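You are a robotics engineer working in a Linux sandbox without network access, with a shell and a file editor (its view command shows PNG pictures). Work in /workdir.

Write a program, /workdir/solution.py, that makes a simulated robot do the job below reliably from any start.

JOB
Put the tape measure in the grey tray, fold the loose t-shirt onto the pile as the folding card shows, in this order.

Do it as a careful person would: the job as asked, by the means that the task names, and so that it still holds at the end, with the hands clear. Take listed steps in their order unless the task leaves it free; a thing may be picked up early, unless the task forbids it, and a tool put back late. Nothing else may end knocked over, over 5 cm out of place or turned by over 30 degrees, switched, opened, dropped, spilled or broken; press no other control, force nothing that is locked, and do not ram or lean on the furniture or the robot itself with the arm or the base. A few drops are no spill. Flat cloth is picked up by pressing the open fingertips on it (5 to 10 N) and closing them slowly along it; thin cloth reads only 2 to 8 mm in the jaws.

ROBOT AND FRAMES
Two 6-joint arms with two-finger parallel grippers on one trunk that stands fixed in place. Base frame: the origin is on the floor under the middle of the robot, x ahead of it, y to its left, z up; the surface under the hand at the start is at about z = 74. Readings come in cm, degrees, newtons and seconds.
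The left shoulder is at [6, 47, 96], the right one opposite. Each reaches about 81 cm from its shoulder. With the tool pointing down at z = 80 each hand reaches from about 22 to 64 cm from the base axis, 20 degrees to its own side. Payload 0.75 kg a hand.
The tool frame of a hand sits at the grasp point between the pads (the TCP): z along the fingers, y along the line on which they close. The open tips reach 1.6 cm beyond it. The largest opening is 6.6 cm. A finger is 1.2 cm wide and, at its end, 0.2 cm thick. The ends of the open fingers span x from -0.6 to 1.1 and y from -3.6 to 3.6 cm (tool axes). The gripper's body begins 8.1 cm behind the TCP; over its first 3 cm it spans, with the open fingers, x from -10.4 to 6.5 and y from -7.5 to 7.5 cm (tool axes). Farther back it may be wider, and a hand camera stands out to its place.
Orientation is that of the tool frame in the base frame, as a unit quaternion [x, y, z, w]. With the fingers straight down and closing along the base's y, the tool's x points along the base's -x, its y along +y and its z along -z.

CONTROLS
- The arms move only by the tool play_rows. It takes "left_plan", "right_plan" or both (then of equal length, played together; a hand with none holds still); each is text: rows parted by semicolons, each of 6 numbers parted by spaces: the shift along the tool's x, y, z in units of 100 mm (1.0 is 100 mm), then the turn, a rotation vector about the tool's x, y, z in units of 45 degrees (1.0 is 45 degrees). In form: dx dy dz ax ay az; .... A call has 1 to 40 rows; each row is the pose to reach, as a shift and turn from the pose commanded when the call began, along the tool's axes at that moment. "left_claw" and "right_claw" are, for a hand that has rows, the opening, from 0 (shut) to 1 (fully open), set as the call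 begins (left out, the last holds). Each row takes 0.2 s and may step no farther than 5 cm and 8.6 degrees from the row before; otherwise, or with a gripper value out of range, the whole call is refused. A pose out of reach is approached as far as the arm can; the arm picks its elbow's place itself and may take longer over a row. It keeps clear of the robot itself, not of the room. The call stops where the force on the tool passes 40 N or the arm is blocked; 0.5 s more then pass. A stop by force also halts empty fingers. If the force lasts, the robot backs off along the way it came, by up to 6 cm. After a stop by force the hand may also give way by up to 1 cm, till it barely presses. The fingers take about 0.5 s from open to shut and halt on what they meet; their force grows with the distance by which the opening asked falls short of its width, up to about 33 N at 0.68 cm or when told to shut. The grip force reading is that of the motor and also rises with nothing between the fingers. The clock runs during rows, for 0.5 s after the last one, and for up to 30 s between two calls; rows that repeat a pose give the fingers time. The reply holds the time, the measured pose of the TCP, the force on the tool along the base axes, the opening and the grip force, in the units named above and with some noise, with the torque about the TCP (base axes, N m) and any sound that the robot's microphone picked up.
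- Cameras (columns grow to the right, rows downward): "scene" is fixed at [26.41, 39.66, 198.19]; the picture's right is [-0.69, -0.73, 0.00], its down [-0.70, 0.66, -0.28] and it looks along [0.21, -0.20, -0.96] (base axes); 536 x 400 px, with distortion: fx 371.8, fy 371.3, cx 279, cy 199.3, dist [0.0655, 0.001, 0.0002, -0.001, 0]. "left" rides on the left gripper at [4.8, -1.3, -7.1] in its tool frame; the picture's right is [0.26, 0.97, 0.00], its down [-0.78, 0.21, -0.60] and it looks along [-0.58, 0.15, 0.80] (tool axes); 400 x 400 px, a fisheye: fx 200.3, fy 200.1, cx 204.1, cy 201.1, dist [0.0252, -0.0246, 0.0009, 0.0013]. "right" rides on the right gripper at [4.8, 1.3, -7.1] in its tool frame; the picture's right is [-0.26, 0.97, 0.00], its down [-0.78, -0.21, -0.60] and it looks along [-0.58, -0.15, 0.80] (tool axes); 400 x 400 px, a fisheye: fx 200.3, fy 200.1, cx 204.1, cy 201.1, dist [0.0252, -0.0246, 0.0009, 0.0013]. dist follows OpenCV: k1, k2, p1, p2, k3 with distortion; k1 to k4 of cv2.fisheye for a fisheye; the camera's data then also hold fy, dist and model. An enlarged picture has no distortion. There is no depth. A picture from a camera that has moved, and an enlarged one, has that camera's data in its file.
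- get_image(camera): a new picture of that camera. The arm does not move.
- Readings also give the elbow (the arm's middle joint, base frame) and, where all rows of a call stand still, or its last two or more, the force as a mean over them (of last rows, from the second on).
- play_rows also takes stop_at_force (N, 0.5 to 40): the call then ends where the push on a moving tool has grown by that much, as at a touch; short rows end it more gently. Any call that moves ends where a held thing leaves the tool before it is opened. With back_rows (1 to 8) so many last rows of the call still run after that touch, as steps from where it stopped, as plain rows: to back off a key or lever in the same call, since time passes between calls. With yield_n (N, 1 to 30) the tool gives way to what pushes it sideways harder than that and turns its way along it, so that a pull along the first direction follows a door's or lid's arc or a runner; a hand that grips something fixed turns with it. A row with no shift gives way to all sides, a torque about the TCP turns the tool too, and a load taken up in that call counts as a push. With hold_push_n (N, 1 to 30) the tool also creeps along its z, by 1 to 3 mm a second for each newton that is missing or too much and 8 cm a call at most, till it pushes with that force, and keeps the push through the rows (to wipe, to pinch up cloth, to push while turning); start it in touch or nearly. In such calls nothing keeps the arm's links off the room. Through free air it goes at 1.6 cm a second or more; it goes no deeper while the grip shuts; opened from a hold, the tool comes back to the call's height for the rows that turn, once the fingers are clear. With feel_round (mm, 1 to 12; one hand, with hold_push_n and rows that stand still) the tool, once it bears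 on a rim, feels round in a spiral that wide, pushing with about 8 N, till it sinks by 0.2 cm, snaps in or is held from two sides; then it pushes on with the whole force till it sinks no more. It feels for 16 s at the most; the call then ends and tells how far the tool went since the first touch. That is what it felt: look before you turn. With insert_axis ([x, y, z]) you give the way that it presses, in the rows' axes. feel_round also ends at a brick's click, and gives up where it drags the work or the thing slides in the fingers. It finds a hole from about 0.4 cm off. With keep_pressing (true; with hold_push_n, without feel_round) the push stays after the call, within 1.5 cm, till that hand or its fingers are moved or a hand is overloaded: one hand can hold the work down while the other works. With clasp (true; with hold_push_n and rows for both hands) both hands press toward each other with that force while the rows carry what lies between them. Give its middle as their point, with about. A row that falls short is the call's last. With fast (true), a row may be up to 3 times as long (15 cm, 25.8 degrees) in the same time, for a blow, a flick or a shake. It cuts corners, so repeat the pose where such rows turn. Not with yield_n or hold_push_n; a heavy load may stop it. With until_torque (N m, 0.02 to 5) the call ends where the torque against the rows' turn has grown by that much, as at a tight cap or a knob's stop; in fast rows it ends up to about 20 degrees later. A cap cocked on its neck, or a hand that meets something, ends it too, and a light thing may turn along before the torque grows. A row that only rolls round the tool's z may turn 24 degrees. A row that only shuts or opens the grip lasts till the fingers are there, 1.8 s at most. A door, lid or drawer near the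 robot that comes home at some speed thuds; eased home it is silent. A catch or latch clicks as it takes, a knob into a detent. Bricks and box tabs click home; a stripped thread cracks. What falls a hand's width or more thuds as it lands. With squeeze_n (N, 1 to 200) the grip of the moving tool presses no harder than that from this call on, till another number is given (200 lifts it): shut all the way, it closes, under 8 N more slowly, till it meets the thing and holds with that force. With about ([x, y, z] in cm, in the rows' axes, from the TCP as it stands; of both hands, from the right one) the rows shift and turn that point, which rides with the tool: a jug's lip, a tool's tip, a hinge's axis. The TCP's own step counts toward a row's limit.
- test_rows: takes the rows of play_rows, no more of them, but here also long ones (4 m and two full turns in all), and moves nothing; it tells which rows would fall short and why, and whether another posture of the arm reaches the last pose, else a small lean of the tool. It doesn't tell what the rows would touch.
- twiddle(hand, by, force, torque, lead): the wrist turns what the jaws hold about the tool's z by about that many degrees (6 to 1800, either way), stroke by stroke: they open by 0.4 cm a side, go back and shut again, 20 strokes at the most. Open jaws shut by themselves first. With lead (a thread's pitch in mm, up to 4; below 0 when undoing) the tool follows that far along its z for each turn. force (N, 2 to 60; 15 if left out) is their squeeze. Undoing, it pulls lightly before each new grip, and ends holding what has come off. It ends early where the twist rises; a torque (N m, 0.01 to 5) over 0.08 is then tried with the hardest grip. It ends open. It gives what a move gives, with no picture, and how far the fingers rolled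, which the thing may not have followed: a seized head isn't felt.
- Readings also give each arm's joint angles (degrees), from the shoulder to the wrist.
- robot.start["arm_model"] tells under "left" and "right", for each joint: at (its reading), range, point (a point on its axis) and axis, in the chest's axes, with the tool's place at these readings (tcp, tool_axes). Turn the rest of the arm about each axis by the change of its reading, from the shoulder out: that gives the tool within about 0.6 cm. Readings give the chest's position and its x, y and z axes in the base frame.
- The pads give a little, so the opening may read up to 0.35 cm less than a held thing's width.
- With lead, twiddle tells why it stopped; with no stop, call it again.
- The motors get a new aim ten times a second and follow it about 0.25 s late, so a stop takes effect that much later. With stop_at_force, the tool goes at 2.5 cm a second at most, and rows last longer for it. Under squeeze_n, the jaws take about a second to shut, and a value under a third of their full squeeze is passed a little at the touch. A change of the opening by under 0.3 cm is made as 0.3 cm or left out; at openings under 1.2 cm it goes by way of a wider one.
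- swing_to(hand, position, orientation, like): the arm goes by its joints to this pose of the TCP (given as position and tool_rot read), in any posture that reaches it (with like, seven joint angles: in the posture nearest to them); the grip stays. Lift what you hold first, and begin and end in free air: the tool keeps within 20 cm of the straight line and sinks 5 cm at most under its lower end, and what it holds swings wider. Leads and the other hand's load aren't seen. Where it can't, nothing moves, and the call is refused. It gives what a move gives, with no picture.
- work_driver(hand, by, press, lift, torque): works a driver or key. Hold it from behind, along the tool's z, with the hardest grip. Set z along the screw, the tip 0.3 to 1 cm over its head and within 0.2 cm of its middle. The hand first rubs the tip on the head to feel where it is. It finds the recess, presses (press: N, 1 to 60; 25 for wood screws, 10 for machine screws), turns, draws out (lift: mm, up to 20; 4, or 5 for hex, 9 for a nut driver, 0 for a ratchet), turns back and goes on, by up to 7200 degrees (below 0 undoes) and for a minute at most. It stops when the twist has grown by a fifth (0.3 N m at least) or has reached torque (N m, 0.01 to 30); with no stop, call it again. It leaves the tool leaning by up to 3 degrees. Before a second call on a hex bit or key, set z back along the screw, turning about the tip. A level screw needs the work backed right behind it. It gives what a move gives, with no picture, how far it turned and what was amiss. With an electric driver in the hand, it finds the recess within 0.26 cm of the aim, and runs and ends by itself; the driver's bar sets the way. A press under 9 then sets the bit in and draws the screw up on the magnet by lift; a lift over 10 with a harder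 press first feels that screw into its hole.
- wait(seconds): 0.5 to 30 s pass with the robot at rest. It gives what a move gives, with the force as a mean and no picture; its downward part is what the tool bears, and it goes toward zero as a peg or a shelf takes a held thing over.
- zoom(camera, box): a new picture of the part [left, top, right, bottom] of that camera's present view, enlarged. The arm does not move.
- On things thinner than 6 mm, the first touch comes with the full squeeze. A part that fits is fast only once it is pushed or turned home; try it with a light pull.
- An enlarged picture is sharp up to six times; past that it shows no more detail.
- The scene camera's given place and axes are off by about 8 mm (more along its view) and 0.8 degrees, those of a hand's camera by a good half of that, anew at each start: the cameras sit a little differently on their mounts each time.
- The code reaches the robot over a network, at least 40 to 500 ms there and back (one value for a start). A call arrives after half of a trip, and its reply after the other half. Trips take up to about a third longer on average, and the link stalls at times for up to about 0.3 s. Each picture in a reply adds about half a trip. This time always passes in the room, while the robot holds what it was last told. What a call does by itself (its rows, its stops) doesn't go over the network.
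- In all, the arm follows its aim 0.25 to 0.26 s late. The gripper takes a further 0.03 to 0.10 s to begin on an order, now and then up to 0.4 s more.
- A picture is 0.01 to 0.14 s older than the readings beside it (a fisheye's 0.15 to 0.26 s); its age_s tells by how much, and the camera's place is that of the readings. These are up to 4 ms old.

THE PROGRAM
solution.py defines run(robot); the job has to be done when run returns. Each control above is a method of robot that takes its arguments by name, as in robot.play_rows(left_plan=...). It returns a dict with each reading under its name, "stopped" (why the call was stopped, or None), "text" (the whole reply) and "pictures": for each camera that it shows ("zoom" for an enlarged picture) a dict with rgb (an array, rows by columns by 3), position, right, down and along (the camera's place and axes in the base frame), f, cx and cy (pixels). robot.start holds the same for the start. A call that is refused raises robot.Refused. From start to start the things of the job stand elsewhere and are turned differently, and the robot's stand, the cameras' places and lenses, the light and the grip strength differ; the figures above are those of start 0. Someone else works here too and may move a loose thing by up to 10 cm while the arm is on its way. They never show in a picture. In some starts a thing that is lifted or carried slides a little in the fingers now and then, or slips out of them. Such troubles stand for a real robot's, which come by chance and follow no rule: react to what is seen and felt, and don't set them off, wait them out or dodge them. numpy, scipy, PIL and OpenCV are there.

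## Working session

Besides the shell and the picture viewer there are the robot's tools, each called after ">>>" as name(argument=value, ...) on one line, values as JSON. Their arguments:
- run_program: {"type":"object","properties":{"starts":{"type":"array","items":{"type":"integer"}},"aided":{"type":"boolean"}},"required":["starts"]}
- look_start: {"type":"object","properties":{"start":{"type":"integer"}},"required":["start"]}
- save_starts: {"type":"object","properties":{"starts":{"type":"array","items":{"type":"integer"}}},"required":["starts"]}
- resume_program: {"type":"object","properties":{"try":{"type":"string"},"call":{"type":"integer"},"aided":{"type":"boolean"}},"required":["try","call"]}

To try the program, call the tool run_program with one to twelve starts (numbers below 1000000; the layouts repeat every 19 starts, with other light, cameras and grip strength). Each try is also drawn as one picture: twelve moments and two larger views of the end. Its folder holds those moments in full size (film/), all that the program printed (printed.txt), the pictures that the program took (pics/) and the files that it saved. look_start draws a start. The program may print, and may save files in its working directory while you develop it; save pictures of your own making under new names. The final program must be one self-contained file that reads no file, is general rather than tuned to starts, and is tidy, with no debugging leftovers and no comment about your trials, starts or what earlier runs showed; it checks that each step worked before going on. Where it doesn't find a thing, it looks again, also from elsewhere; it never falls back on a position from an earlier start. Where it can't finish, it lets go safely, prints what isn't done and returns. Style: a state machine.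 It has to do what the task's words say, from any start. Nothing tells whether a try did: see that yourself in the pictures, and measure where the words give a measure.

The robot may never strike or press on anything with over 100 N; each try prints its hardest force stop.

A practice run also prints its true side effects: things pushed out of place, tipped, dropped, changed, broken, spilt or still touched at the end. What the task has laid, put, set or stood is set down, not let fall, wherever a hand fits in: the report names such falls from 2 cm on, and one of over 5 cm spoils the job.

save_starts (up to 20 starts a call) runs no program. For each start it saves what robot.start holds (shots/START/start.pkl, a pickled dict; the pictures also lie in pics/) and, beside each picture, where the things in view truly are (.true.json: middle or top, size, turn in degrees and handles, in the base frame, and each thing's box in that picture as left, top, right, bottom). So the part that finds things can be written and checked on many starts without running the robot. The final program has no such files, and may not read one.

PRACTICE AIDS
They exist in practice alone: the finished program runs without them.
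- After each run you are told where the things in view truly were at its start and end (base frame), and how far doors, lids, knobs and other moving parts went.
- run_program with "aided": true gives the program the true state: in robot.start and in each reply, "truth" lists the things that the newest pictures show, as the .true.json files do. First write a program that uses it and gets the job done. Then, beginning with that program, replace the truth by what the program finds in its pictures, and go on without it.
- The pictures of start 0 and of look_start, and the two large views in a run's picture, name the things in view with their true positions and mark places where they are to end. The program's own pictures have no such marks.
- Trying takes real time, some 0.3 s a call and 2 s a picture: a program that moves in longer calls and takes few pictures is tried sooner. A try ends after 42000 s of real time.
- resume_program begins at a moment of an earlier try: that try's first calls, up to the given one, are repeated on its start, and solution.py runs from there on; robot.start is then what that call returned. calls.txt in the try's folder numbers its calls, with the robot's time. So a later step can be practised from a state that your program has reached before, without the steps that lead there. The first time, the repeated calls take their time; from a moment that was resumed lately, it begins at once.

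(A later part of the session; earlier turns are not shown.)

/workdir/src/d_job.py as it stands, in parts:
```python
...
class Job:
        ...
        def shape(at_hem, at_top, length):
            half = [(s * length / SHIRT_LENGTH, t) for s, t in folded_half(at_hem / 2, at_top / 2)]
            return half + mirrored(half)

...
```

```bash
cd /workdir && cat dev/v_17.py; cat dev/hooks.py; cat src/e_run.py; cat dev/build.sh dev/smoke.sh
```

```text
#      grip  PACKET_PINCH   END_TILT/FOLLOW HEM_SHORT  HEM_PINCH       CORNER_PINCH      LANDING   SLOW
G, BAD = (6.6, 5.5, 5, 8), (5.0, 4.1, 15, 12)
V = {31: ('B', (5.0, 3.2, 15, 10), 30, 0.0, G, (4.5, 3.0, 4, 40), (20.5, 30), 0), 32: ('B', (5.0, 3.2, 8, 10), 20, 0.0, G, (4.5, 3.0, 4, 55), (22, 31), 1),
     33: ('B', (6.0, 4.2, 12, 10), 38, 0.5, BAD, (4.5, 3.4, 4, 25), (20, 28), 0), 34: ('B', (6.0, 4.2, 20, 10), 30, -0.7, G, (4.5, 3.0, 4, 40), (20.5, 30), 1),
     35: ('B', (4.0, 2.8, 15, 30), 38, -0.7, G, (4.5, 3.0, 4, 55), (22, 31), 0), 36: ('B', (6.6, 3.6, 12, 10), 30, 0.0, BAD, (4.5, 3.4, 4, 25), (20, 28), 1),
     37: ('A', (5.0, 3.2, 15), 1.0, 0.5, G, (4.5, 3.0, 4, 40), (20.5, 30), 0), 38: ('A', (5.0, 3.2, 25), 1.0, 0.5, G, (4.5, 3.0, 4, 55), (22, 31), 1),
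     39: ('A', (4.0, 2.8, 15), 1.0, 0.5, BAD, (4.5, 3.4, 4, 25), (20, 28), 0), 40: ('A', (5.0, 3.8, 10), 0.7, 0.5, G, (4.5, 3.0, 4, 40), (20.5, 30), 1),
     41: ('A', (5.0, 3.8, 20), 0.7, 0.5, G, (4.5, 3.0, 4, 55), (22, 31), 0), 42: ('B', (5.0, 3.8, 12, 30), 20, 0.0, G, (4.5, 3.4, 4, 25), (20, 28), 1)}
class J(DevJob):
    SNAP = 'all'
    GRIP, PACKET_PINCH, END_TILT, HEM_SHORT, HEM_PINCH, CORNER_PINCH, LANDING, SLOW = V.get(START, V[31])
    PILE_X = 37 if GRIP == 'B' else 44
    def enter(self, state):
        if self.tries[state.__name__] > (4 if state.__name__ in ('take_tape', 'return_pile') else 3): raise GiveUp('dev limit')
        if self.tries.get('spread_face_down', 0) > 1: self.HEM_PINCH = G
        return super().enter(state)
    def note(self, tag, *args):
        if tag == 'lying': return log('  lying', short(args[0]))
        super().note(tag, *args)
        if tag == 'raised' and self.name == 'spread_face_down' or tag in ('pinched', 'raised', 'hanging', 'laid') and self.name == 'stack':
            for h in (['right'] if self.name != 'stack' else HANDS):
                p = self.eye.placed(h, *self.eye.shot(h)); name = f'h{self.arms.n}_{self.name}-{tag}-{h}'
                cv2.imwrite(name + '.png', p['rgb'][:, :, ::-1]); pickle.dump(dict(pic=p, tip=self.arms.tip(h), shirt=(self.shirt.origin, self.shirt.heading)), open(name + '.pkl', 'wb'))
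    def stack(self):
        if self.GRIP == 'B': return super().stack()
        arms, pile = self.arms, self.pile
        size, misfit, edge = self.see_packet()
        packet, s = self.shirt, size[0] / 2 - 3.8
        opening, bite, tilt = self.PACKET_PINCH
        sides = {h: -SIDE[h] * crossing(edge, (s, 0), -90 * SIDE[h]) for h in HANDS}
        headings = {h: packet.heading - 180 - 90 * SIDE[h] for h in HANDS}
        edges = {h: packet.point(s, sides[h]) for h in HANDS}
        rolls, senses = self.rolling(edges, headings, 50, packet.heading + 180)
        poses = {h: self.astride(h, edges[h], headings[h], opening, bite, tilt, rolls[h]) for h in HANDS}
        if not self.pinch(poses, opening, {h: toward(headings[h]) * opening / 2 * self.END_TILT for h in HANDS}):
            return self.put_back(poses, self.stack)
        self.note("pinched", sides)
        held = {h: sides[h] + SIDE[h] * (bite - 0.5) for h in HANDS}
        hang = PILE_HEIGHT + size[0] / 2 + s + 0.5
        def carry(*stations, **options):
            self.carry({h: [(frame.point(along, -held[h], height), pointing(frame.heading + SIDE[h] * (swivel - 90), slope,
                             rolls[h] + senses[h] * roll)) for frame, along, height, swivel, slope, roll in stations]
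                        for h in HANDS}, step=2.6, **options)
        here, start = Frame(packet.origin, packet.heading - 180), self.TOUCH_DOWN - size[0] / 2
        carry((here, 0.5 - s, 4.5, 0, 28, 0), (here, 2.5 - s, 8, 0, 48, 15))
        self.note("raised")
        if not self.holding():
            return self.put_back(poses, self.stack)
        carry((here, 4 - s, 12, 0, 54, 35), (here, 6 - s, 17, 0, 60, 65), (here, 6 - s, hang + 3.0, 0, 65, 90))
        self.note("hanging")
        carry((pile, start, hang + 2.5, 0, 65, 90))
        self.note("over")
        carry(*[(pile, start + (s + 0.3 - start) * u, hang + (PILE_HEIGHT + 2.2 - hang) * w, 5 * u, 65, roll)
                for u, w, roll in ((0.03, 0.02, 93), (.35, .17, 115), (.65, .42, 140), (.88, .75, 163), (1, 1, 178))], exactly=True)
        self.note("laid")
        self.let_go({h: pile.heading + 95 * SIDE[h] for h in HANDS}, 3.0, 5.5, 1.2)
        return self.return_pile
def make(robot): return J(robot)

# ---- development hooks
import os, pickle, time, traceback
np.set_printoptions(precision=1, suppress=True, linewidth=200)
START = int(os.getcwd().split('start')[-1].split('_')[0])
LOG = open('log.txt', 'a')
def log(*a): print(*a, file=LOG, flush=True)
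def short(x):
    if isinstance(x, dict): return '{' + ' '.join(f'{k[0]}:{short(v)}' for k, v in x.items()) + '}'
    if isinstance(x, (float, np.floating)): return f'{x:.1f}'
    return str(x)
class DevArms(Arms):
    n = 0; truth = None
    def call(self, name, **k):
        r = super().call(name, **k); self.n += 1
        if r.get('truth') and name in ('zoom', 'get_image'): self.truth = r['truth']
        extra = [l for l in r['text'].split('\n') if l and not l.startswith(('left_', 'right_', 'clock', 'chest', 'left joints', 'right joints', 'head pan', 'stops so far'))] if name in ('play_rows', 'swing_to') else []
        if r.get('stopped') or extra or name == 'swing_to': log(f'  ! #{self.n} {name} {r.get("stopped")}', ' | '.join(extra)[:260])
        return r
class DevEye(Eye):
    k = 0; tag = ''
    def zoom(self, points):
        p = super().zoom(points); self.k += 1; name = f'v{self.k:02d}_{self.tag}'
        cv2.imwrite(name + '.png', p['rgb'][:, :, ::-1])
        pickle.dump(dict(pic=p, truth=self.arms.truth, tips={h: self.arms.tip(h) for h in HANDS}, rots={h: self.arms.rotation(h).as_quat() for h in HANDS}, error=self.mount_error['scene']), open(name + '.pkl', 'wb'))
        return p
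class DevJob(Job):
    SNAP = ()
    def __init__(self, robot):
        super().__init__(robot); self.arms = DevArms(robot); self.eye = DevEye(self.arms); self.t0 = time.time()
    def enter(self, state):
        self.name = self.eye.tag = state.__name__
        log(f'== {self.name} #{self.arms.n} t={self.arms.state["clock"]} real={time.time() - self.t0:.0f}')
        nxt = state()
        if self.name == 'calibrate': log('  joints', short(self.arms.joint_error))
        return nxt
    def true(self, name):
        T = [t for t in self.arms.truth or [] if t['name'] == name]
        return ' '.join(' '.join(f'{k}={v}' for k, v in t.items() if k in ('centre', 'yaw', 'corners', 'top_z', 'neck', 'lies_open') and not (k == 'yaw' and 'tape' in name)) for t in T).replace(', ', ',')
    def see_tape_and_tray(self):
        super().see_tape_and_tray(); log('  tape', self.tape[:2], self.true('tape measure'), 'tray', self.tray.origin[:2], round(self.tray.heading), self.true('grey tray'))
    def see_spread_shirt(self):
        super().see_spread_shirt(); log('  shirt', self.shirt.origin[:2], short(self.shirt.heading), 'pile', self.pile.origin[:2], self.true('folded blue t-shirt'), 'lane', self.tray and short(self.lane()))
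    def note(self, tag, *args):
        a = self.arms
        if tag == 'seen': return log('  seen', *map(short, args), '|', self.true('blue t-shirt'))
        if tag == 'pile': return log('  pile', *map(short, args), '|', self.true('folded blue t-shirt'), '|', self.true('blue t-shirt') if self.name == 'return_pile' else '')
        log(f'  #{a.n} {tag}', *map(short, args), *[f"| {h[0]} {a.tip(h)} F{np.round(a.state[h + '_contact_force']).astype(int)} w{a.opening(h)}" for h in HANDS])
        if (tag not in ('near', 'calibrated', 'carried', 'lowered', 'pressed', 'slack')) if self.SNAP == 'all' else (self.name, tag) in self.SNAP:
            self.eye.tag = self.name + '-' + tag; m = (a.tip('left') + a.tip('right')) / 2; r = 12 + np.linalg.norm(a.tip('left') - a.tip('right')) / 2
            self.eye.zoom(np.vstack([around(m, r), around(m, r * .7) + UP * (m[2] - TABLE + 3)])); self.eye.tag = self.name
def run(robot):
    job = make(robot)
    try: job.run()
    except Exception: log(traceback.format_exc()[-900:])
    log('end', job.arms.state['clock'], round(time.time() - job.t0))

def run(robot):
    Job(robot).run()
#!/bin/bash
# build.sh [extra files...] : without arguments the final program
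cd /workdir
if [ $# = 0 ]; then cat src/a_base.py src/b_arms.py src/c_vision.py src/d_job.py src/e_run.py > solution.py
else cat src/a_base.py src/b_arms.py src/c_vision.py src/d_job.py dev/hooks.py "$@" > solution.py; fi
#!/bin/bash
# smoke.sh variant : dry run, then leave the variant built
cd /workdir; dev/build.sh $1 dev/smoke.py; python3 dev/fake.py ${2:-31} 2>&1 | tail -${3:-8}; grep -A14 Traceback /tmp/fake/runs_start${2:-31}/log.txt | tail -8; tail -2 /tmp/fake/runs_start${2:-31}/log.txt | cut -c1-200; dev/build.sh $1
```

View /tmp/m.png

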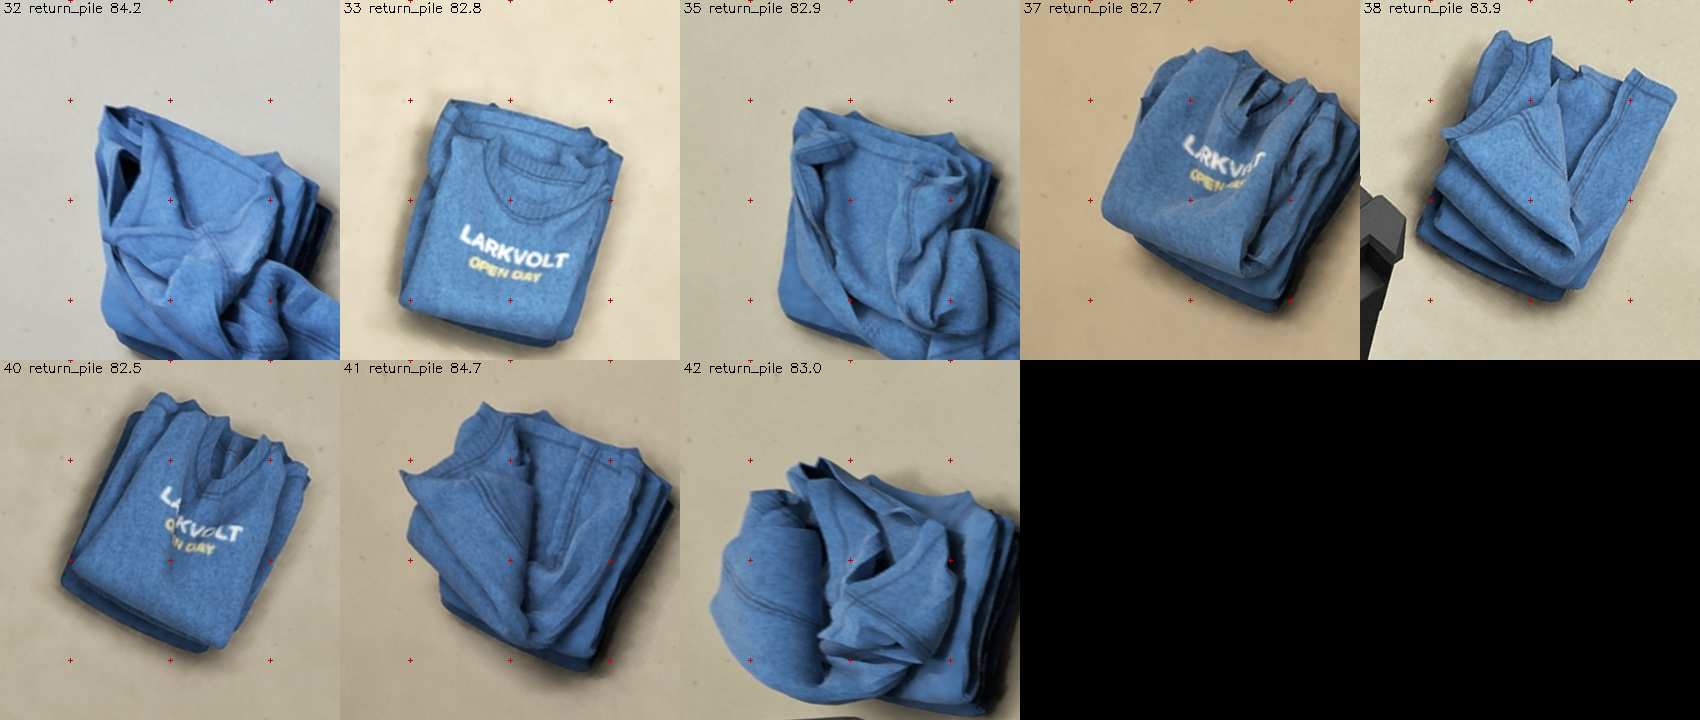

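```bash
cd /workdir && cat src/a_base.py src/b_arms.py
```

```text
"""Put the tape measure in the tray, then fold the loose t-shirt onto the pile.

The shirt is folded as the card shows: face down, sides and sleeves in, hem up
to the collar, turned over onto the pile. The last step takes both hands, so the
pile is slid to where both reach it and is put back in its place afterwards.

Lengths are in cm and angles in degrees, in the robot's base frame.
"""
import cv2
import numpy as np
from scipy import ndimage
from scipy.optimize import least_squares
from scipy.spatial.transform import Rotation

HANDS = ("left", "right")
SIDE = {"left": 1, "right": -1}
UP = np.array([0.0, 0.0, 1.0])
TABLE = 74.0
FLAT_CLOTH = TABLE + 0.3

# The arms: link lengths, the fingertips in the tool frame, the largest opening.
UPPER_ARM, ELBOW_OFFSET = np.hypot(30, 6), np.degrees(np.arctan2(6, 30))
FOREARM, HAND = 30.0, 20.0
TIP = np.array([0.0, 0.0, 1.6])
OPEN = 6.6
ROLL_RANGE = 167

# The things. The shirt's half outline runs from the hem's corner to the neck,
# as (distance from the hem, distance from the middle line).
TAPE_WIDTH, TAPE_HEIGHT = 5.0, 1.8
TRAY_SIZE, TRAY_HEIGHT, TRAY_FLOOR = (11.0, 9.0), 2.0, 0.4
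PILE_LENGTH, PILE_WIDTH, PILE_HEIGHT = 22.9, 18.9, 4.2
PILE_OFFSET, PILE_DRAG = 1.2, 9.0  # its middle lies so far toward the collar; it bears at about this radius
HEM_CORNER, CUFF_TOP, SHOULDER = (0.0, 16.65), (34.2, 25.5), (41.2, 14.4)
COLLAR = [(44.0, 6.6), (45.3, 5.4), (43.9, 2.8), (43.5, 0.0)]
SHIRT_HALF = [HEM_CORNER, (26.4, 16.6), (24.9, 20.3), CUFF_TOP, SHOULDER] + COLLAR
SHIRT_LENGTH = 43.5


class GiveUp(Exception):
    """The job cannot be carried on."""


# ---------------------------------------------------------------- geometry

def vec(*numbers):
    return np.array(numbers, float)


def at(point, z):
    return vec(point[0], point[1], z)


def toward(heading):
    return vec(np.cos(np.radians(heading)), np.sin(np.radians(heading)), 0)


def heading_of(direction):
    return np.degrees(np.arctan2(direction[1], direction[0]))


def wrap(angle):
    return (angle + 180) % 360 - 180


def turn(axis, angle):
    return Rotation.from_euler(axis, angle, degrees=True)


def pointing(heading, slope=0, roll=0):
    """Tool rotation: fingers tipped from straight down toward heading, then rolled."""
    return turn("z", heading) * turn("y", 180 - slope) * turn("z", roll)


class Frame:
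    """A place and heading on the table; s runs along the heading, t to its left."""

    def __init__(self, origin, heading):
        self.origin = at(origin, TABLE)
        self.heading = heading
        self.axes = np.array([toward(heading), toward(heading + 90)])

    def point(self, s, t, height=0.0):
        return self.origin + vec(s, t) @ self.axes + UP * height

    def polygon(self, corners):
        return (self.origin + np.asarray(corners) @ self.axes)[:, :2]

    def local(self, points):
        return (np.asarray(points)[..., :2] - self.origin[:2]) @ self.axes[:, :2].T


def mirrored(half):
    return [(s, -t) for s, t in half[::-1]]


def shoulder_line(t):
    """Distance from the hem to the shirt's top edge, t from the middle line."""
    return np.interp(abs(t), [COLLAR[0][1], SHOULDER[1], CUFF_TOP[1]],
                     [COLLAR[0][0], SHOULDER[0], CUFF_TOP[0]])


def folded_half(at_hem, at_top):
    """Half outline of the shirt with that side folded in."""
    return [(0.0, at_hem), (shoulder_line(at_top), at_top)] + COLLAR


def folded_shirt(length, width):
    """Outline of a fully folded shirt about its middle; length is from the fold to the neck."""
    half = [(-length / 2, width / 2 - 1.2), (1.2 - length / 2, width / 2), (length / 2 - 1.2, width / 2)]
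    half += [(s - SHIRT_LENGTH + length / 2, t) for s, t in COLLAR]
    return half + mirrored(half)


def rectangle(length, width, chamfer=1.0):
    s, t = length / 2, width / 2
    half = [(-s, t - chamfer), (chamfer - s, t), (s - chamfer, t), (s, t - chamfer)]
    return half + mirrored(half)


def distance_to_outline(points, polygon):
    sides = np.roll(polygon, -1, 0) - polygon
    offsets = points[:, None] - polygon
    share = np.clip((offsets * sides).sum(2) / ((sides ** 2).sum(1) + 1e-9), 0, 1)
    return np.linalg.norm(offsets - share[..., None] * sides, axis=2).min(1)


def soften(misses, scale):
    """Misses in units of scale, with the large ones counting for little."""
    return np.sqrt(np.log1p((misses / scale) ** 2))


def fit_outline(points, shape, frame, sizes=()):
    """Fit shape(*sizes), lying in a frame, to edge points: frame, sizes, misfit.

    A size that the points leave open stays as it was given.
    """
    def misses(x):
        return distance_to_outline(points, Frame(x[:2], x[2]).polygon(shape(*x[3:])))

    x = np.r_[frame.origin[:2], frame.heading, sizes]
    for scale in (2.0, 0.4):
        x = least_squares(lambda x: np.r_[soften(misses(x), scale), (x[3:] - sizes) / scale / 1.5], x, max_nfev=80).x
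    return Frame(x[:2], x[2]), x[3:], np.percentile(misses(x), 90)


def completed(points, polygon):
    """Edge points, with the polygon's own where a stretch of the edge was not seen."""
    own = np.vstack([np.linspace(a, b, int(2 * np.linalg.norm(b - a)) + 2)
                     for a, b in zip(polygon, np.roll(polygon, -1, 0))])
    return np.vstack([points, own[np.linalg.norm(own[:, None] - points, axis=2).min(1) > 1.5]])


def crossing(points, through, heading):
    """How far from a point, along that heading, an outline's edge points lie."""
    along, across = Frame(through, heading).local(points).T
    along, across = along[along > 0], abs(across[along > 0])
    return np.median(along[across <= max(1.0, across.min())])


# -------------------------------------------------------------------- arms

class Arms:
    """Moves the hands. A pose is the true (fingertip position, tool rotation).

    The motors' readings are a little off; joint_error and offset are what has to
    be added to the read joint angles and to the fingertips that follow from them.
    """

    def __init__(self, robot):
        self.robot = robot
        self.state = robot.start
        chest = np.array(robot.start["chest position"], float)
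        self.shoulder = {h: chest + robot.start["arm_model"][h]["point"][1] for h in HANDS}
        self.joint_error = {h: np.zeros(6) for h in HANDS}
        self.offset = {h: np.zeros(3) for h in HANDS}

    def call(self, name, **arguments):
        reply = getattr(self.robot, name)(**arguments)
        if "left_position" in reply:
            self.state = reply
        return reply

    def reading(self, hand):
        """The read pose, and the read joint angles with the same signs for both arms."""
        tool = Rotation.from_quat(self.state[hand + "_tool_rot"])
        q, sign = self.state[hand + "_joint angles"], -SIDE[hand]
        return (self.state[hand + "_position"] + tool.apply(TIP), tool,
                vec(sign * q[0], q[1], q[3], sign * q[4], q[5], sign * q[6]))

    def error(self, hand, q):
        """The shift and rotation from the read pose to the true one, at read angles q."""
        read_points, read_tool = self.links(hand, q)
        points, tool = self.links(hand, q + self.joint_error[hand])
        return points[3] - read_points[3] + self.offset[hand], tool * read_tool.inv()

    def pose(self, hand):
        tip, tool, q = self.reading(hand)
        shift, rotation = self.error(hand, q)
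        return tip + shift, rotation * tool

    def as_read(self, hand, tip, tool):
        shift, rotation = self.error(hand, self.angles(hand, tip, tool) - self.joint_error[hand])
        return tip - shift, rotation.inv() * tool

    def tip(self, hand):
        return self.pose(hand)[0]

    def rotation(self, hand):
        return self.pose(hand)[1]

    def joints(self, hand):
        return self.reading(hand)[2] + self.joint_error[hand]

    def opening(self, hand):
        return self.state[hand + "_gripper_width"]

    def links(self, hand, q):
        """Shoulder, elbow, wrist and fingertips at joint angles q, and the tool rotation."""
        waist = turn("z", q[0])
        forearm = waist * turn("y", q[1] + q[2])
        tool = forearm * turn("ZYZ", q[3:])
        shoulder = self.shoulder[hand]
        elbow = shoulder + (waist * turn("y", q[1] + ELBOW_OFFSET)).apply(UP * UPPER_ARM)
        wrist = elbow + forearm.apply(UP * FOREARM)
        return np.array([shoulder, elbow, wrist, wrist + tool.apply(UP * HAND + TIP)]), tool

    def angles(self, hand, tip, tool):
        """The waist, shoulder, elbow and three wrist angles for a pose."""
        wrist = tip - tool.apply(UP * HAND + TIP) - self.shoulder[hand]
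        span = np.clip(np.linalg.norm(wrist), 1, UPPER_ARM + FOREARM - 0.01)
        bend = np.degrees(np.arccos((span ** 2 - UPPER_ARM ** 2 - FOREARM ** 2) / (2 * UPPER_ARM * FOREARM)))
        rise = np.arccos((UPPER_ARM ** 2 + span ** 2 - FOREARM ** 2) / (2 * UPPER_ARM * span))
        upper = np.degrees(np.arctan2(np.hypot(*wrist[:2]), wrist[2]) - rise)
        forearm = turn("z", heading_of(wrist)) * turn("y", upper + bend)
        return np.r_[heading_of(wrist), upper - ELBOW_OFFSET, bend + ELBOW_OFFSET,
                     (forearm.inv() * tool).as_euler("ZYZ", degrees=True)]

    def within_reach(self, hand, tip, tool):
        q = self.angles(hand, tip, tool)
        return q[1] < 67.5 and 38 < q[2] < 175 and q[4] < 123.5

    def reaching(self, hand, tip, tool, axis=None):
        """The pose, with the tool leant outward (about axis, if given) as far as it must."""
        fingers, outward = tool.apply(UP), tip - self.shoulder[hand]
        if axis is None:
            axis = np.cross(fingers, outward)
        axis = axis / np.linalg.norm(axis) * np.sign(np.cross(axis, fingers) @ outward)
        for angle in range(90):
            leant = Rotation.from_rotvec(axis * angle, degrees=True) * tool
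            if self.within_reach(hand, tip, leant):
                return tip, leant
        raise GiveUp(f"the {hand} hand cannot reach {np.round(tip)}")

    def level(self, hand, tip, closing, tilt=0, roll=90, lean=0):
        """A pose closing along that heading, with the rear fingertip lower only by tilt."""
        tool = pointing(closing, tilt, roll) * turn("y", lean)
        return self.reaching(hand, tip, tool, tool.apply([0, 1, 0]))

    def first_roll(self, hand, tip, heading, slope, sense):
        """The roll, fingers one above the other, that leaves room for half a turn in that sense."""
        angle = self.angles(hand, *self.reaching(hand, tip, pointing(heading, slope, 90)))[5]
        return 90 if -ROLL_RANGE < sense * angle <= 180 - ROLL_RANGE else -90

    def unwound(self, hand, poses):
        """The poses, one after the other, rolled only as far as the wrist goes."""
        q, result = self.joints(hand), []
        angle, last = q[5], q[5] + (180 if q[4] < 0 else 0)
        for tip, tool in poses:
            solved = self.angles(hand, tip, tool)[5]
            angle, last = angle + wrap(solved - last), solved
            result.append((tip, tool * turn("z", np.clip(angle, -ROLL_RANGE, ROLL_RANGE) - angle)))
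        return result

    def play(self, ways, step=4.0, swing=8.4, opening=None, **options):
        """Take the hands through their lists of poses, together and in straight lines."""
        rows = {h: [self.as_read(h, *self.pose(h))] for h in ways}
        for goals in zip(*([self.as_read(h, *pose) for pose in way] for h, way in ways.items())):
            legs = {h: (rows[h][-1], tip, (rows[h][-1][1].inv() * tool).as_rotvec())
                    for h, (tip, tool) in zip(ways, goals)}
            count = int(max(max(np.linalg.norm(tip - begin[0]) / step,
                                np.degrees(np.linalg.norm(rotvec)) / swing)
                            for begin, tip, rotvec in legs.values())) + 1
            for h, ((tip0, tool0), tip, rotvec) in legs.items():
                rows[h] += [(tip0 + (tip - tip0) * u, tool0 * Rotation.from_rotvec(rotvec * u))
                            for u in np.arange(1, count + 1) / count]
        if opening is not None:
            options.update({h + "_claw": width / OPEN for h, width in zip(ways, np.resize(opening, 2).tolist())})
        for first in range(0, len(next(iter(rows.values()))) - 1, 40):
            plans = {h + "_plan": "; ".join(self.row(r[first], pose) for pose in r[first + 1:first + 41])
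                     for h, r in rows.items()}
            if self.call("play_rows", **plans, **options)["stopped"]:
                return False
        return True

    @staticmethod
    def row(start, pose):
        (tip0, tool0), (tip, tool) = start, pose
        shift = tool0.inv().apply(tip - tool.apply(TIP) - tip0 + tool0.apply(TIP)) / 10
        rotation = (tool0.inv() * tool).as_rotvec(degrees=True) / 45
        return " ".join(f"{x:.4f}" for x in (*shift, *rotation))

    def move(self, ways, **options):
        """As play, but leaning the tools where a pose is out of reach."""
        return self.play({h: [self.reaching(h, *pose) for pose in way] for h, way in ways.items()},
                         **options)

    def shift(self, shifts, **options):
        return self.move({h: [(self.tip(h) + d, self.rotation(h))] for h, d in shifts.items()},
                         **options)

    def stay(self, hands, rows=1, **options):
        return self.play({h: [self.pose(h)] * rows for h in hands}, **options)

    def downward(self, hands):
        """Straight down in the tools' axes, for pressing on the table."""
        return [float(x) for x in np.mean([self.rotation(h).inv().apply(-UP) for h in hands], 0)]

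    def travel(self, goals, **options):
        """Go through free air by the joints, so that no wrist winds up on the way."""
        goals = {h: self.reaching(h, *pose) for h, pose in goals.items()}
        first = {h: self.joints(h) for h in goals}
        last = {h: self.angles(h, *pose) for h, pose in goals.items()}
        count = 2 + int(max(np.max(abs(last[h] - first[h]) / [10, 10, 12, 16, 14, 16]) for h in goals))
        ways = {h: [] for h in goals}
        for h in goals:
            for u in np.arange(1, count + 1) / count:
                points, tool = self.links(h, first[h] + (last[h] - first[h]) * u)
                floor = self.tip(h)[2] * (1 - u) + goals[h][0][2] * u
                ways[h].append((at(points[3], max(points[3][2], floor)), tool))
        self.play(ways, step=14, swing=25, fast=True, **options)
        for h, (tip, tool) in goals.items():
            if abs(self.joints(h) - last[h]).max() > 25:
                self.swing(h, tip + UP * 4, tool, last[h])

    def swing(self, hand, tip, tool, q):
        sign = -SIDE[hand]
        like = sign * q[0], q[1], 0, q[2], sign * q[3], q[4], sign * q[5]
        tip, tool = self.as_read(hand, tip, tool)
        self.call("swing_to", hand=hand, like=[float(x) for x in like],
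                  position=(tip - tool.apply(TIP)).tolist(), orientation=tool.as_quat().tolist())

    def sight_gap(self, hand, q, eye, points):
        """By how much the lines of sight from eye to points miss the arm at angles q."""
        shoulder, elbow, wrist, tip = self.links(hand, q)[0]
        centres = np.vstack([np.linspace(shoulder, elbow, 6), np.linspace(elbow, wrist, 6),
                             np.linspace(wrist, tip, 6)[1:4]])
        radii = np.r_[[6.0] * 12, 7.0, 9.0, 8.5]
        rays = (points - eye) / np.linalg.norm(points - eye, axis=1)[:, None]
        gaps = np.linalg.norm(np.cross(rays[:, None], centres - eye), axis=2) - radii
        return gaps.min(1)
```

```bash
cd /workdir && cat src/c_vision.py; cat dev/top.py
```

```text
# ------------------------------------------------------------------ vision

def project(camera, points):
    """Pixel positions of points in a picture."""
    x, y, z = np.moveaxis((np.asarray(points, float) - camera["position"]) @ camera_axes(camera).T, -1, 0)
    k = camera.get("dist")
    if camera.get("model") == "fisheye":
        radius = np.hypot(x, y) + 1e-9
        angle = np.arctan2(radius, z)
        scale = angle * np.polyval([k[3], k[2], k[1], k[0], 1], angle ** 2) / radius
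        u, v = x * scale, y * scale
    else:
        u, v = x / z, y / z
        if k is not None:
            r2 = u * u + v * v
            scale = np.polyval([k[4], k[1], k[0], 1], r2)
            u, v = (u * scale + 2 * k[2] * u * v + k[3] * (r2 + 2 * u * u),
                    v * scale + k[2] * (r2 + 2 * v * v) + 2 * k[3] * u * v)
    return np.stack([camera["cx"] + camera["f"] * u,
                     camera["cy"] + camera.get("fy", camera["f"]) * v], -1)


def remounted(camera, error):
    """The camera, shifted by error[:3] and turned by error[3:]."""
    rotation = Rotation.from_rotvec(error[3:], degrees=True)
    axes = {axis: rotation.apply(camera[axis]) for axis in ("right", "down", "along")}
    return {**camera, **axes, "position": camera["position"] + error[:3]}


def camera_axes(camera):
    return np.array([camera[axis] for axis in ("right", "down", "along")], float)


def colours(rgb):
    """Blueness, yellowness and brightness of each pixel."""
    red, green, blue = np.moveaxis(cv2.GaussianBlur(rgb.astype(np.float32), (0, 0), 0.7), 2, 0)
    total = red + green + blue
    return ((blue - red) / (total + 30), (np.minimum(red, 1.3 * green) - blue) / (total + 30),
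            total / 3)


def disc(radius):
    return cv2.getStructuringElement(cv2.MORPH_ELLIPSE, (2 * radius + 1,) * 2).astype(bool)


class Plan:
    """A picture laid out as seen from straight above, true for things at height z."""

    CORNER, SIZE, PER_CM = vec(14, -52), (72, 128), 4

    def __init__(self, picture, z):
        cells = np.stack(np.meshgrid(*(np.arange(n * self.PER_CM) for n in self.SIZE), indexing="ij"), -1)
        self.places = self.CORNER + cells / self.PER_CM
        points = np.dstack([self.places, np.full(cells.shape[:2], z)])
        pixels, rays = project(picture, points), points - picture["position"]
        rows, columns = picture["rgb"].shape[:2]
        seen = ((pixels > 1) & (pixels < (columns - 2, rows - 2))).all(2)
        seen &= rays @ picture["along"] > 0.45 * np.linalg.norm(rays, axis=2)
        self.rgb = cv2.remap(picture["rgb"], pixels.astype(np.float32), None, cv2.INTER_LINEAR)
        blue, yellow, light = colours(self.rgb)
        table_light = np.percentile(light[seen], 70) if seen.any() else 0
        self.yellow = seen & (yellow > 0.17)
        self.cloth = ndimage.binary_opening(seen & (blue > 0.1), disc(1))
        self.grey = seen & (light < 0.62 * table_light) & ~self.cloth & ~self.yellow
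        self.hidden = ~seen | ndimage.binary_opening(self.grey & (light < 0.4 * table_light), disc(3))

    def mask(self, polygon):
        corners = np.round((polygon - self.CORNER)[:, ::-1] * self.PER_CM).astype(np.int32)
        return cv2.fillPoly(np.zeros(self.cloth.shape, np.uint8), [corners], 1) > 0

    def patches(self, mask, least, most):
        """The filled connected parts of a mask with an area in that range, largest first."""
        labels, count = ndimage.label(ndimage.binary_fill_holes(mask))
        areas = np.bincount(labels.ravel())[1:] / self.PER_CM ** 2
        return [labels == 1 + i for i in np.argsort(-areas) if least < areas[i] < most]

    def edge(self, patch, unknown=False):
        """The points of a patch's outline that are in plain view."""
        rim = ndimage.binary_dilation(patch) & ~ndimage.binary_erosion(patch)
        return self.places[rim & ~ndimage.binary_dilation(self.hidden | unknown, disc(3))][::3]

    def box(self, patch):
        """The smallest rectangle round a patch: frame (along its length), length, width."""
        centre, (a, b), angle = cv2.minAreaRect(self.places[patch].astype(np.float32))
        return Frame(centre, angle if a >= b else angle + 90), max(a, b), min(a, b)


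def find_tape(picture):
    plan = Plan(picture, TABLE + TAPE_HEIGHT / 2)
    for patch in plan.patches(ndimage.binary_opening(plan.yellow, disc(1)), 7, 36):
        hull = cv2.convexHull(plan.places[patch].astype(np.float32))[:, 0]
        patch = ndimage.binary_opening(plan.mask(hull), disc(6))
        if patch.any():
            frame, length, width = plan.box(patch)
            if width > 0.72 * TAPE_WIDTH and length < 1.5 * TAPE_WIDTH:
                return frame.origin
    return None


def find_tray(picture):
    plan = Plan(picture, TABLE + TRAY_HEIGHT / 2)
    for patch in plan.patches(ndimage.binary_closing(plan.grey, disc(1)), 70, 170):
        patch = ndimage.binary_opening(patch, disc(4))
        if patch.any():
            frame, length, width = plan.box(patch)
            if abs(vec(length, width) - TRAY_SIZE - 0.8).max() < 2.0:
                return frame
    return None


def whole_shirt():
    return SHIRT_HALF + mirrored(SHIRT_HALF)


def shirt_edge(plan, shirt, within):
    """The edge points of cloth near the outline of the spread shirt."""
    points = plan.edge(sum(plan.patches(plan.cloth, 20, 3000), np.zeros(plan.cloth.shape)) > 0)
    return points[distance_to_outline(points, shirt.polygon(whole_shirt())) < within]


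def find_spread_shirt(picture):
    """The frame of the spread shirt: at the middle of the hem, heading for the collar."""
    plan = Plan(picture, FLAT_CLOTH)
    cloth = sum(plan.patches(plan.cloth, 150, 3000), np.zeros(plan.cloth.shape)) > 0
    votes = np.where(cloth, 1, np.where(plan.hidden, 0, -1)).astype(np.float32)
    votes = np.pad(votes[::plan.PER_CM, ::plan.PER_CM], 32)
    best = None
    for heading in range(-180, 180, 10):
        frame = Frame(vec(32, 32, 0) - toward(heading) * SHIRT_LENGTH / 2, heading)
        corners = np.round(frame.polygon(whole_shirt())[:, ::-1]).astype(np.int32)
        inside = cv2.fillPoly(np.zeros((65, 65), np.uint8), [corners], 1) > 0
        pattern = 2.0 * inside - ndimage.binary_dilation(inside, disc(3))
        scores = cv2.matchTemplate(votes, pattern.astype(np.float32), cv2.TM_CCORR)
        cell = np.unravel_index(scores.argmax(), scores.shape)
        if best is None or scores.max() > best[0]:
            best = scores.max(), Frame(frame.origin[:2] - 32 + cell + plan.CORNER, heading)
    points = shirt_edge(plan, best[1], 4)
    if len(points) < 200:
        return None
    frame, _, misfit = fit_outline(points, whole_shirt, best[1])
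    return frame if misfit < 1.5 else None


def find_block(picture, height, least, most, leave_out=(), near=None):
    """A squarish patch of cloth that high: its frame, (length, width) and edge points."""
    plan = Plan(picture, TABLE + height / 2)
    others = sum((plan.mask(polygon) for polygon in leave_out), np.zeros(plan.cloth.shape)) > 0
    others = ndimage.binary_dilation(others, disc(3))
    solid = ndimage.binary_opening(ndimage.binary_fill_holes(plan.cloth) & ~others, disc(3))
    patches = plan.patches(solid, least, most)
    if near is not None:
        patches.sort(key=lambda patch: np.linalg.norm(plan.places[patch].mean(0) - near[:2]))
    if not patches:
        return None
    frame, length, width = plan.box(patches[0])
    points = plan.edge(patches[0], others)
    if len(points) < 0.55 * (length + width) * 2 * plan.PER_CM * 2 / 3:
        return None
    frame, size, _ = fit_outline(points, rectangle, frame, (length, width))
    return frame, size, points


def area(x0, x1, y0, y1):
    """Points spread over a part of the table."""
    return np.array([(x, y, TABLE + 1) for x in np.linspace(x0, x1, 9) for y in np.linspace(y0, y1, 9)])


def around(point, reach):
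    return area(point[0] - reach, point[0] + reach, point[1] - reach, point[1] + reach)


class Eye:
    """The cameras, and keeping the arms out of the scene camera's way."""

    # Resting places, as (outward heading, distance) from each shoulder.
    RESTS = [(-50, 32), (0, 27), (25, 27), (50, 27), (75, 27), (20, 46), (35, 44)]

    def __init__(self, arms):
        self.arms = arms
        self.camera = arms.robot.start["pictures"]["scene"]
        self.place = np.array(self.camera["position"], float)
        self.latest = self.camera
        self.mount_error = {name: np.zeros(6) for name in ("scene",) + HANDS}

    def shot(self, hand):
        """A picture of a hand's camera and the arm's reading beside it."""
        return self.arms.call("get_image", camera=hand)["pictures"][hand], self.arms.reading(hand)

    def placed(self, name, picture, reading=None):
        """The picture with its camera's true place and axes."""
        error = self.mount_error[name]
        if name == "scene":
            return remounted(picture, error)
        (tip, tool, q), position = reading, np.asarray(picture["position"])
        shift, rotation = self.arms.error(name, q)
        place = tip + shift + rotation.apply(position - tip + tool.apply(error[:3]))
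        rotation = rotation * Rotation.from_rotvec(tool.apply(error[3:]), degrees=True)
        return remounted(picture, np.r_[place - position, rotation.as_rotvec(degrees=True)])

    def from_hand(self, hand):
        self.arms.stay([hand])
        return self.placed(hand, *self.shot(hand))

    def zoom(self, points):
        pixels = project(self.placed("scene", self.camera), points)
        size = self.camera["rgb"].shape[1::-1]
        box = np.clip([pixels.min(0) - 4, pixels.max(0) + 4], 0, size).astype(int)
        self.latest = self.arms.call("zoom", camera="scene", box=box.ravel().tolist())["pictures"]["zoom"]
        return self.placed("scene", self.latest)

    def rest(self, hand, points, choice=0):
        """The resting pose that hides least of the points (or the next best one)."""
        ranking = []
        for heading, distance in self.RESTS:
            heading *= SIDE[hand]
            pose = self.arms.shoulder[hand] + toward(heading) * distance, pointing(heading)
            q = self.arms.angles(hand, *pose)
            covered = np.clip(1 - self.arms.sight_gap(hand, q, self.place, points) / 3, 0, 2).sum()
            ranking.append((covered + abs(q - self.arms.joints(hand))[:3].sum() / 200, pose))
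        return sorted(ranking, key=lambda entry: entry[0])[choice][1]

    def step_aside(self, points, hands=HANDS, choice=0):
        goals = {h: self.rest(h, points, choice) for h in hands}
        goals = {h: pose for h, pose in goals.items() if np.linalg.norm(pose[0] - self.arms.tip(h)) > 3}
        if goals:
            self.arms.travel(goals)

    def find(self, what, finder, points):
        """What finder makes of a clear view of the points; tries other and wider views too."""
        for choice in range(3):
            self.step_aside(points, choice=choice)
            middle = points.mean(0)
            found = finder(self.zoom(middle + (points - middle) * (1.1 + 0.3 * choice)))
            if found is not None:
                return found
        raise GiveUp(f"{what} was not found")

    def calibrate(self, shirt, shots):
        """Fit the errors of the arms and the cameras so that all shots show one and the same shirt.

        A shot is (camera's name, picture, arm's reading). Returns the worst shot's misfit.
        """
        likely = np.r_[3, 3, 3, [0.8] * 6, [0.9, 0.4, 0.5, 3, 1.3, 3, 0.5, 0.5, 0.25, *[0.4] * 6] * 2]

        def adopt(x):
            self.mount_error["scene"] = x[3:9]
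            for h, part in zip(HANDS, x[9:].reshape(2, -1)):
                self.arms.joint_error[h], self.arms.offset[h], self.mount_error[h] = np.split(part, [6, 9])
            return Frame(shirt.origin[:2] + x[:2], shirt.heading + x[2])

        def rays(shot, frame, within):
            picture = self.placed(*shot)
            points = shirt_edge(Plan(picture, FLAT_CLOTH), frame, within)
            offsets = np.c_[points, np.full(len(points), FLAT_CLOTH)] - picture["position"]
            offsets = offsets[-offsets[:, 2] > 0.4 * np.linalg.norm(offsets, axis=1)]
            return offsets[::1 + len(offsets) // 150] @ camera_axes(picture).T

        def misses(x):
            outline, result = adopt(x).polygon(whole_shirt()), []
            for shot, own_rays in zip(shots, all_rays):
                picture = self.placed(*shot)
                place, ways = picture["position"], own_rays @ camera_axes(picture)
                points = place[:2] + ways[:, :2] / ways[:, 2:] * (FLAT_CLOTH - place[2])
                result.append(distance_to_outline(points, outline))
            return result

        x = np.zeros(len(likely))
        for within, scale in ((7, 2.0), (3, 0.7), (1.5, 0.25)):
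            frame = adopt(x)
            all_rays = [rays(shot, frame, within) for shot in shots]
            x = least_squares(lambda x: np.r_[soften(np.concatenate(misses(x)), scale), x / likely],
                              x, x_scale=likely, max_nfev=8).x
        return max(np.median(miss) if len(miss) > 30 else np.inf for miss in misses(x))
"""top.py run pattern[,pattern..] [x0 x1 y0 y1 z ppc] [starts] -> /tmp/m.png: top views, one row per pattern"""
import sys,glob,pickle,re,os
exec(''.join(open(f'/workdir/src/{f}.py').read() for f in('a_base','b_arms','c_vision')))
def top(p,x0,x1,y0,y1,z,k):
    X,Y=np.meshgrid(np.arange(x1,x0,-1/k),np.arange(y1,y0,-1/k),indexing='ij')
    px=project(p,np.dstack([X,Y,np.full(X.shape,z)])); im=cv2.remap(p['rgb'],px.astype(np.float32),None,cv2.INTER_LINEAR)[:,:,::-1].copy()
    for x in range(int(np.ceil(x0/10))*10,int(x1)+1,10):
        for y in range(int(np.ceil(y0/10))*10,int(y1)+1,10): cv2.drawMarker(im,(int((y1-y)*k),int((x1-x)*k)),(0,0,200),0,4)
    return im
if __name__=='__main__':
    run,pats=sys.argv[1],sys.argv[2].split(','); x0,x1,y0,y1,z,k=map(float,sys.argv[3:9]); cols=int(os.environ.get('C',0))
    dirs=[f'runs/{run}_start{n}' for n in sys.argv[9:]] or sorted(glob.glob(f'runs/{run}_start*'),key=lambda d:int(d.split('start')[1].split('_')[0])); ims=[]
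    for pat in pats:
        name,_,idx=pat.partition(':')
        for d in dirs:
            g=sorted(glob.glob(f'{d}/v*_{name}.pkl'))
            try: D=pickle.load(open(g[int(idx or 0)],'rb'))
            except IndexError:
                if not cols: ims.append(np.zeros((len(np.arange(x1,x0,-1/k)),len(np.arange(y1,y0,-1/k)),3),np.uint8))
                continue
            im=top(D['pic'],x0,x1,y0,y1,z,k); t=[t for t in D['truth'] or [] if t['name']=='blue t-shirt']
            cv2.putText(im,f"{d.split('start')[1]} {name[-12:]} {t[0]['top_z'] if t else ''}",(3,12),0,.45,(0,0,0)); ims.append(im)
    cols=cols or len(dirs)
    while len(ims)%cols: ims.append(np.zeros_like(ims[0]))
    cv2.imwrite('/tmp/m.png',np.vstack([np.hstack(ims[i:i+cols]) for i in range(0,len(ims),cols)]))
```

```bash
cd /workdir && ls runs/017_start40 | tr '\n' ' '; echo; cat dev/mont.py; python3 - <<'E'
import cv2,glob,numpy as np
rows=[]
for n in (40,33):
    ims=[]
    for tag in ('pinched','raised','hanging','laid'):
        f=sorted(glob.glob(f'runs/017_start{n}/v*_stack-{tag}.png'))[-1]
        im=cv2.imread(f); ims.append(cv2.resize(im,(440,int(440*im.shape[0]/im.shape[1])))[:440])
    h=max(i.shape[0] for i in ims); rows.append(np.hstack([np.pad(i,((0,h-i.shape[0]),(0,0),(0,0))) for i in ims]))
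    ims=[]
    for tag in ('pinched','raised','hanging','laid'):
        f=sorted(glob.glob(f'runs/017_start{n}/h*_stack-{tag}-right.png'))[-1]
        ims.append(cv2.resize(cv2.imread(f),(440,440))[:340])
    rows.append(np.hstack(ims))
cv2.imwrite('/tmp/m.png',np.vstack(rows))
E
```

```text
calls.txt film film.png h148_stack-pinched-left.pkl h148_stack-pinched-left.png h149_stack-pinched-right.pkl h149_stack-pinched-right.png h152_stack-raised-left.pkl h152_stack-raised-left.png h153_stack-raised-right.pkl h153_stack-raised-right.png h156_stack-hanging-left.pkl h156_stack-hanging-left.png h157_stack-hanging-right.pkl h157_stack-hanging-right.png h163_stack-laid-left.pkl h163_stack-laid-left.png h164_stack-laid-right.pkl h164_stack-laid-right.png h49_spread_face_down-raised-right.pkl h49_spread_face_down-raised-right.png log.txt pics printed.txt solution.py v01_calibrate.pkl v01_calibrate.png v02_spread_face_down.pkl v02_spread_face_down.png v03_spread_face_down-pinched.pkl v03_spread_face_down-pinched.png v04_spread_face_down-raised.pkl v04_spread_face_down-raised.png v05_spread_face_down-hanging.pkl v05_spread_face_down-hanging.png v06_spread_face_down-laid.pkl v06_spread_face_down-laid.png v07_fold_near_side.pkl v07_fold_near_side.png v08_fold_near_side.pkl v08_fold_near_side.png v09_fold_near_side.pkl v09_fold_near_side.png v10_fold_near_side-pinched.pkl v10_fold_near_side-pinched.png v11_fold_near_side-raised.pkl v11_fold_near_side-raised.png v12_fold_near_side-folded.pkl v12_fold_near_side-folded.png v13_swing_strip.pkl v13_swing_strip.png v14_swing_strip-slid.pkl v14_swing_strip-slid.png v15_swing_strip.pkl v15_swing_strip.png v16_fold_hem.pkl v16_fold_hem.png v17_fold_hem-scooped.pkl v17_fold_hem-scooped.png v18_fold_hem-folded.pkl v18_fold_hem-folded.png v19_shift_packet.pkl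 v19_shift_packet.png v20_shift_packet-slid.pkl v20_shift_packet-slid.png v21_shift_packet.pkl v21_shift_packet.png v22_fetch_pile.pkl v22_fetch_pile.png v23_fetch_pile-slid.pkl v23_fetch_pile-slid.png v24_fetch_pile.pkl v24_fetch_pile.png v25_stack.pkl v25_stack.png v26_stack-pinched.pkl v26_stack-pinched.png v27_stack-raised.pkl v27_stack-raised.png v28_stack-hanging.pkl v28_stack-hanging.png v29_stack-over.pkl v29_stack-over.png v30_stack-laid.pkl v30_stack-laid.png v31_return_pile.pkl v31_return_pile.png v32_return_pile-pushed.pkl v32_return_pile-pushed.png v33_return_pile.pkl v33_return_pile.png v34_return_pile-pushed.pkl v34_return_pile-pushed.png v35_return_pile.pkl v35_return_pile.png 
import sys,cv2,numpy as np,glob,os
def mont(files,out,cols=3,h=400):
    ims=[]
    for f in files:
        im=cv2.imread(f); s=min(h/im.shape[0],h*1.34/im.shape[1]); im=cv2.resize(im,None,fx=s,fy=s,interpolation=cv2.INTER_AREA if s<1 else cv2.INTER_CUBIC)
        c=np.zeros((h,int(h*1.34)+1,3),np.uint8); c[:im.shape[0],:im.shape[1]]=im[:h,:c.shape[1]]
        p=f.split('/'); cv2.putText(c,(p[1] if len(p)>2 else '')[:14]+' '+p[-1][:-4],(3,14),0,0.5,(0,0,255),1); ims.append(c)
    while len(ims)%cols: ims.append(np.zeros_like(ims[0]))
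    cv2.imwrite(out,np.vstack([np.hstack(ims[i:i+cols]) for i in range(0,len(ims),cols)]))
if __name__=='__main__':
    a=sys.argv[1:]; cols=3; h=400
    while a[0].startswith('-'):
        if a[0]=='-c': cols=int(a[1])
        if a[0]=='-h': h=int(a[1])
        a=a[2:]
    mont(a,'/tmp/m.png',cols,h)
```

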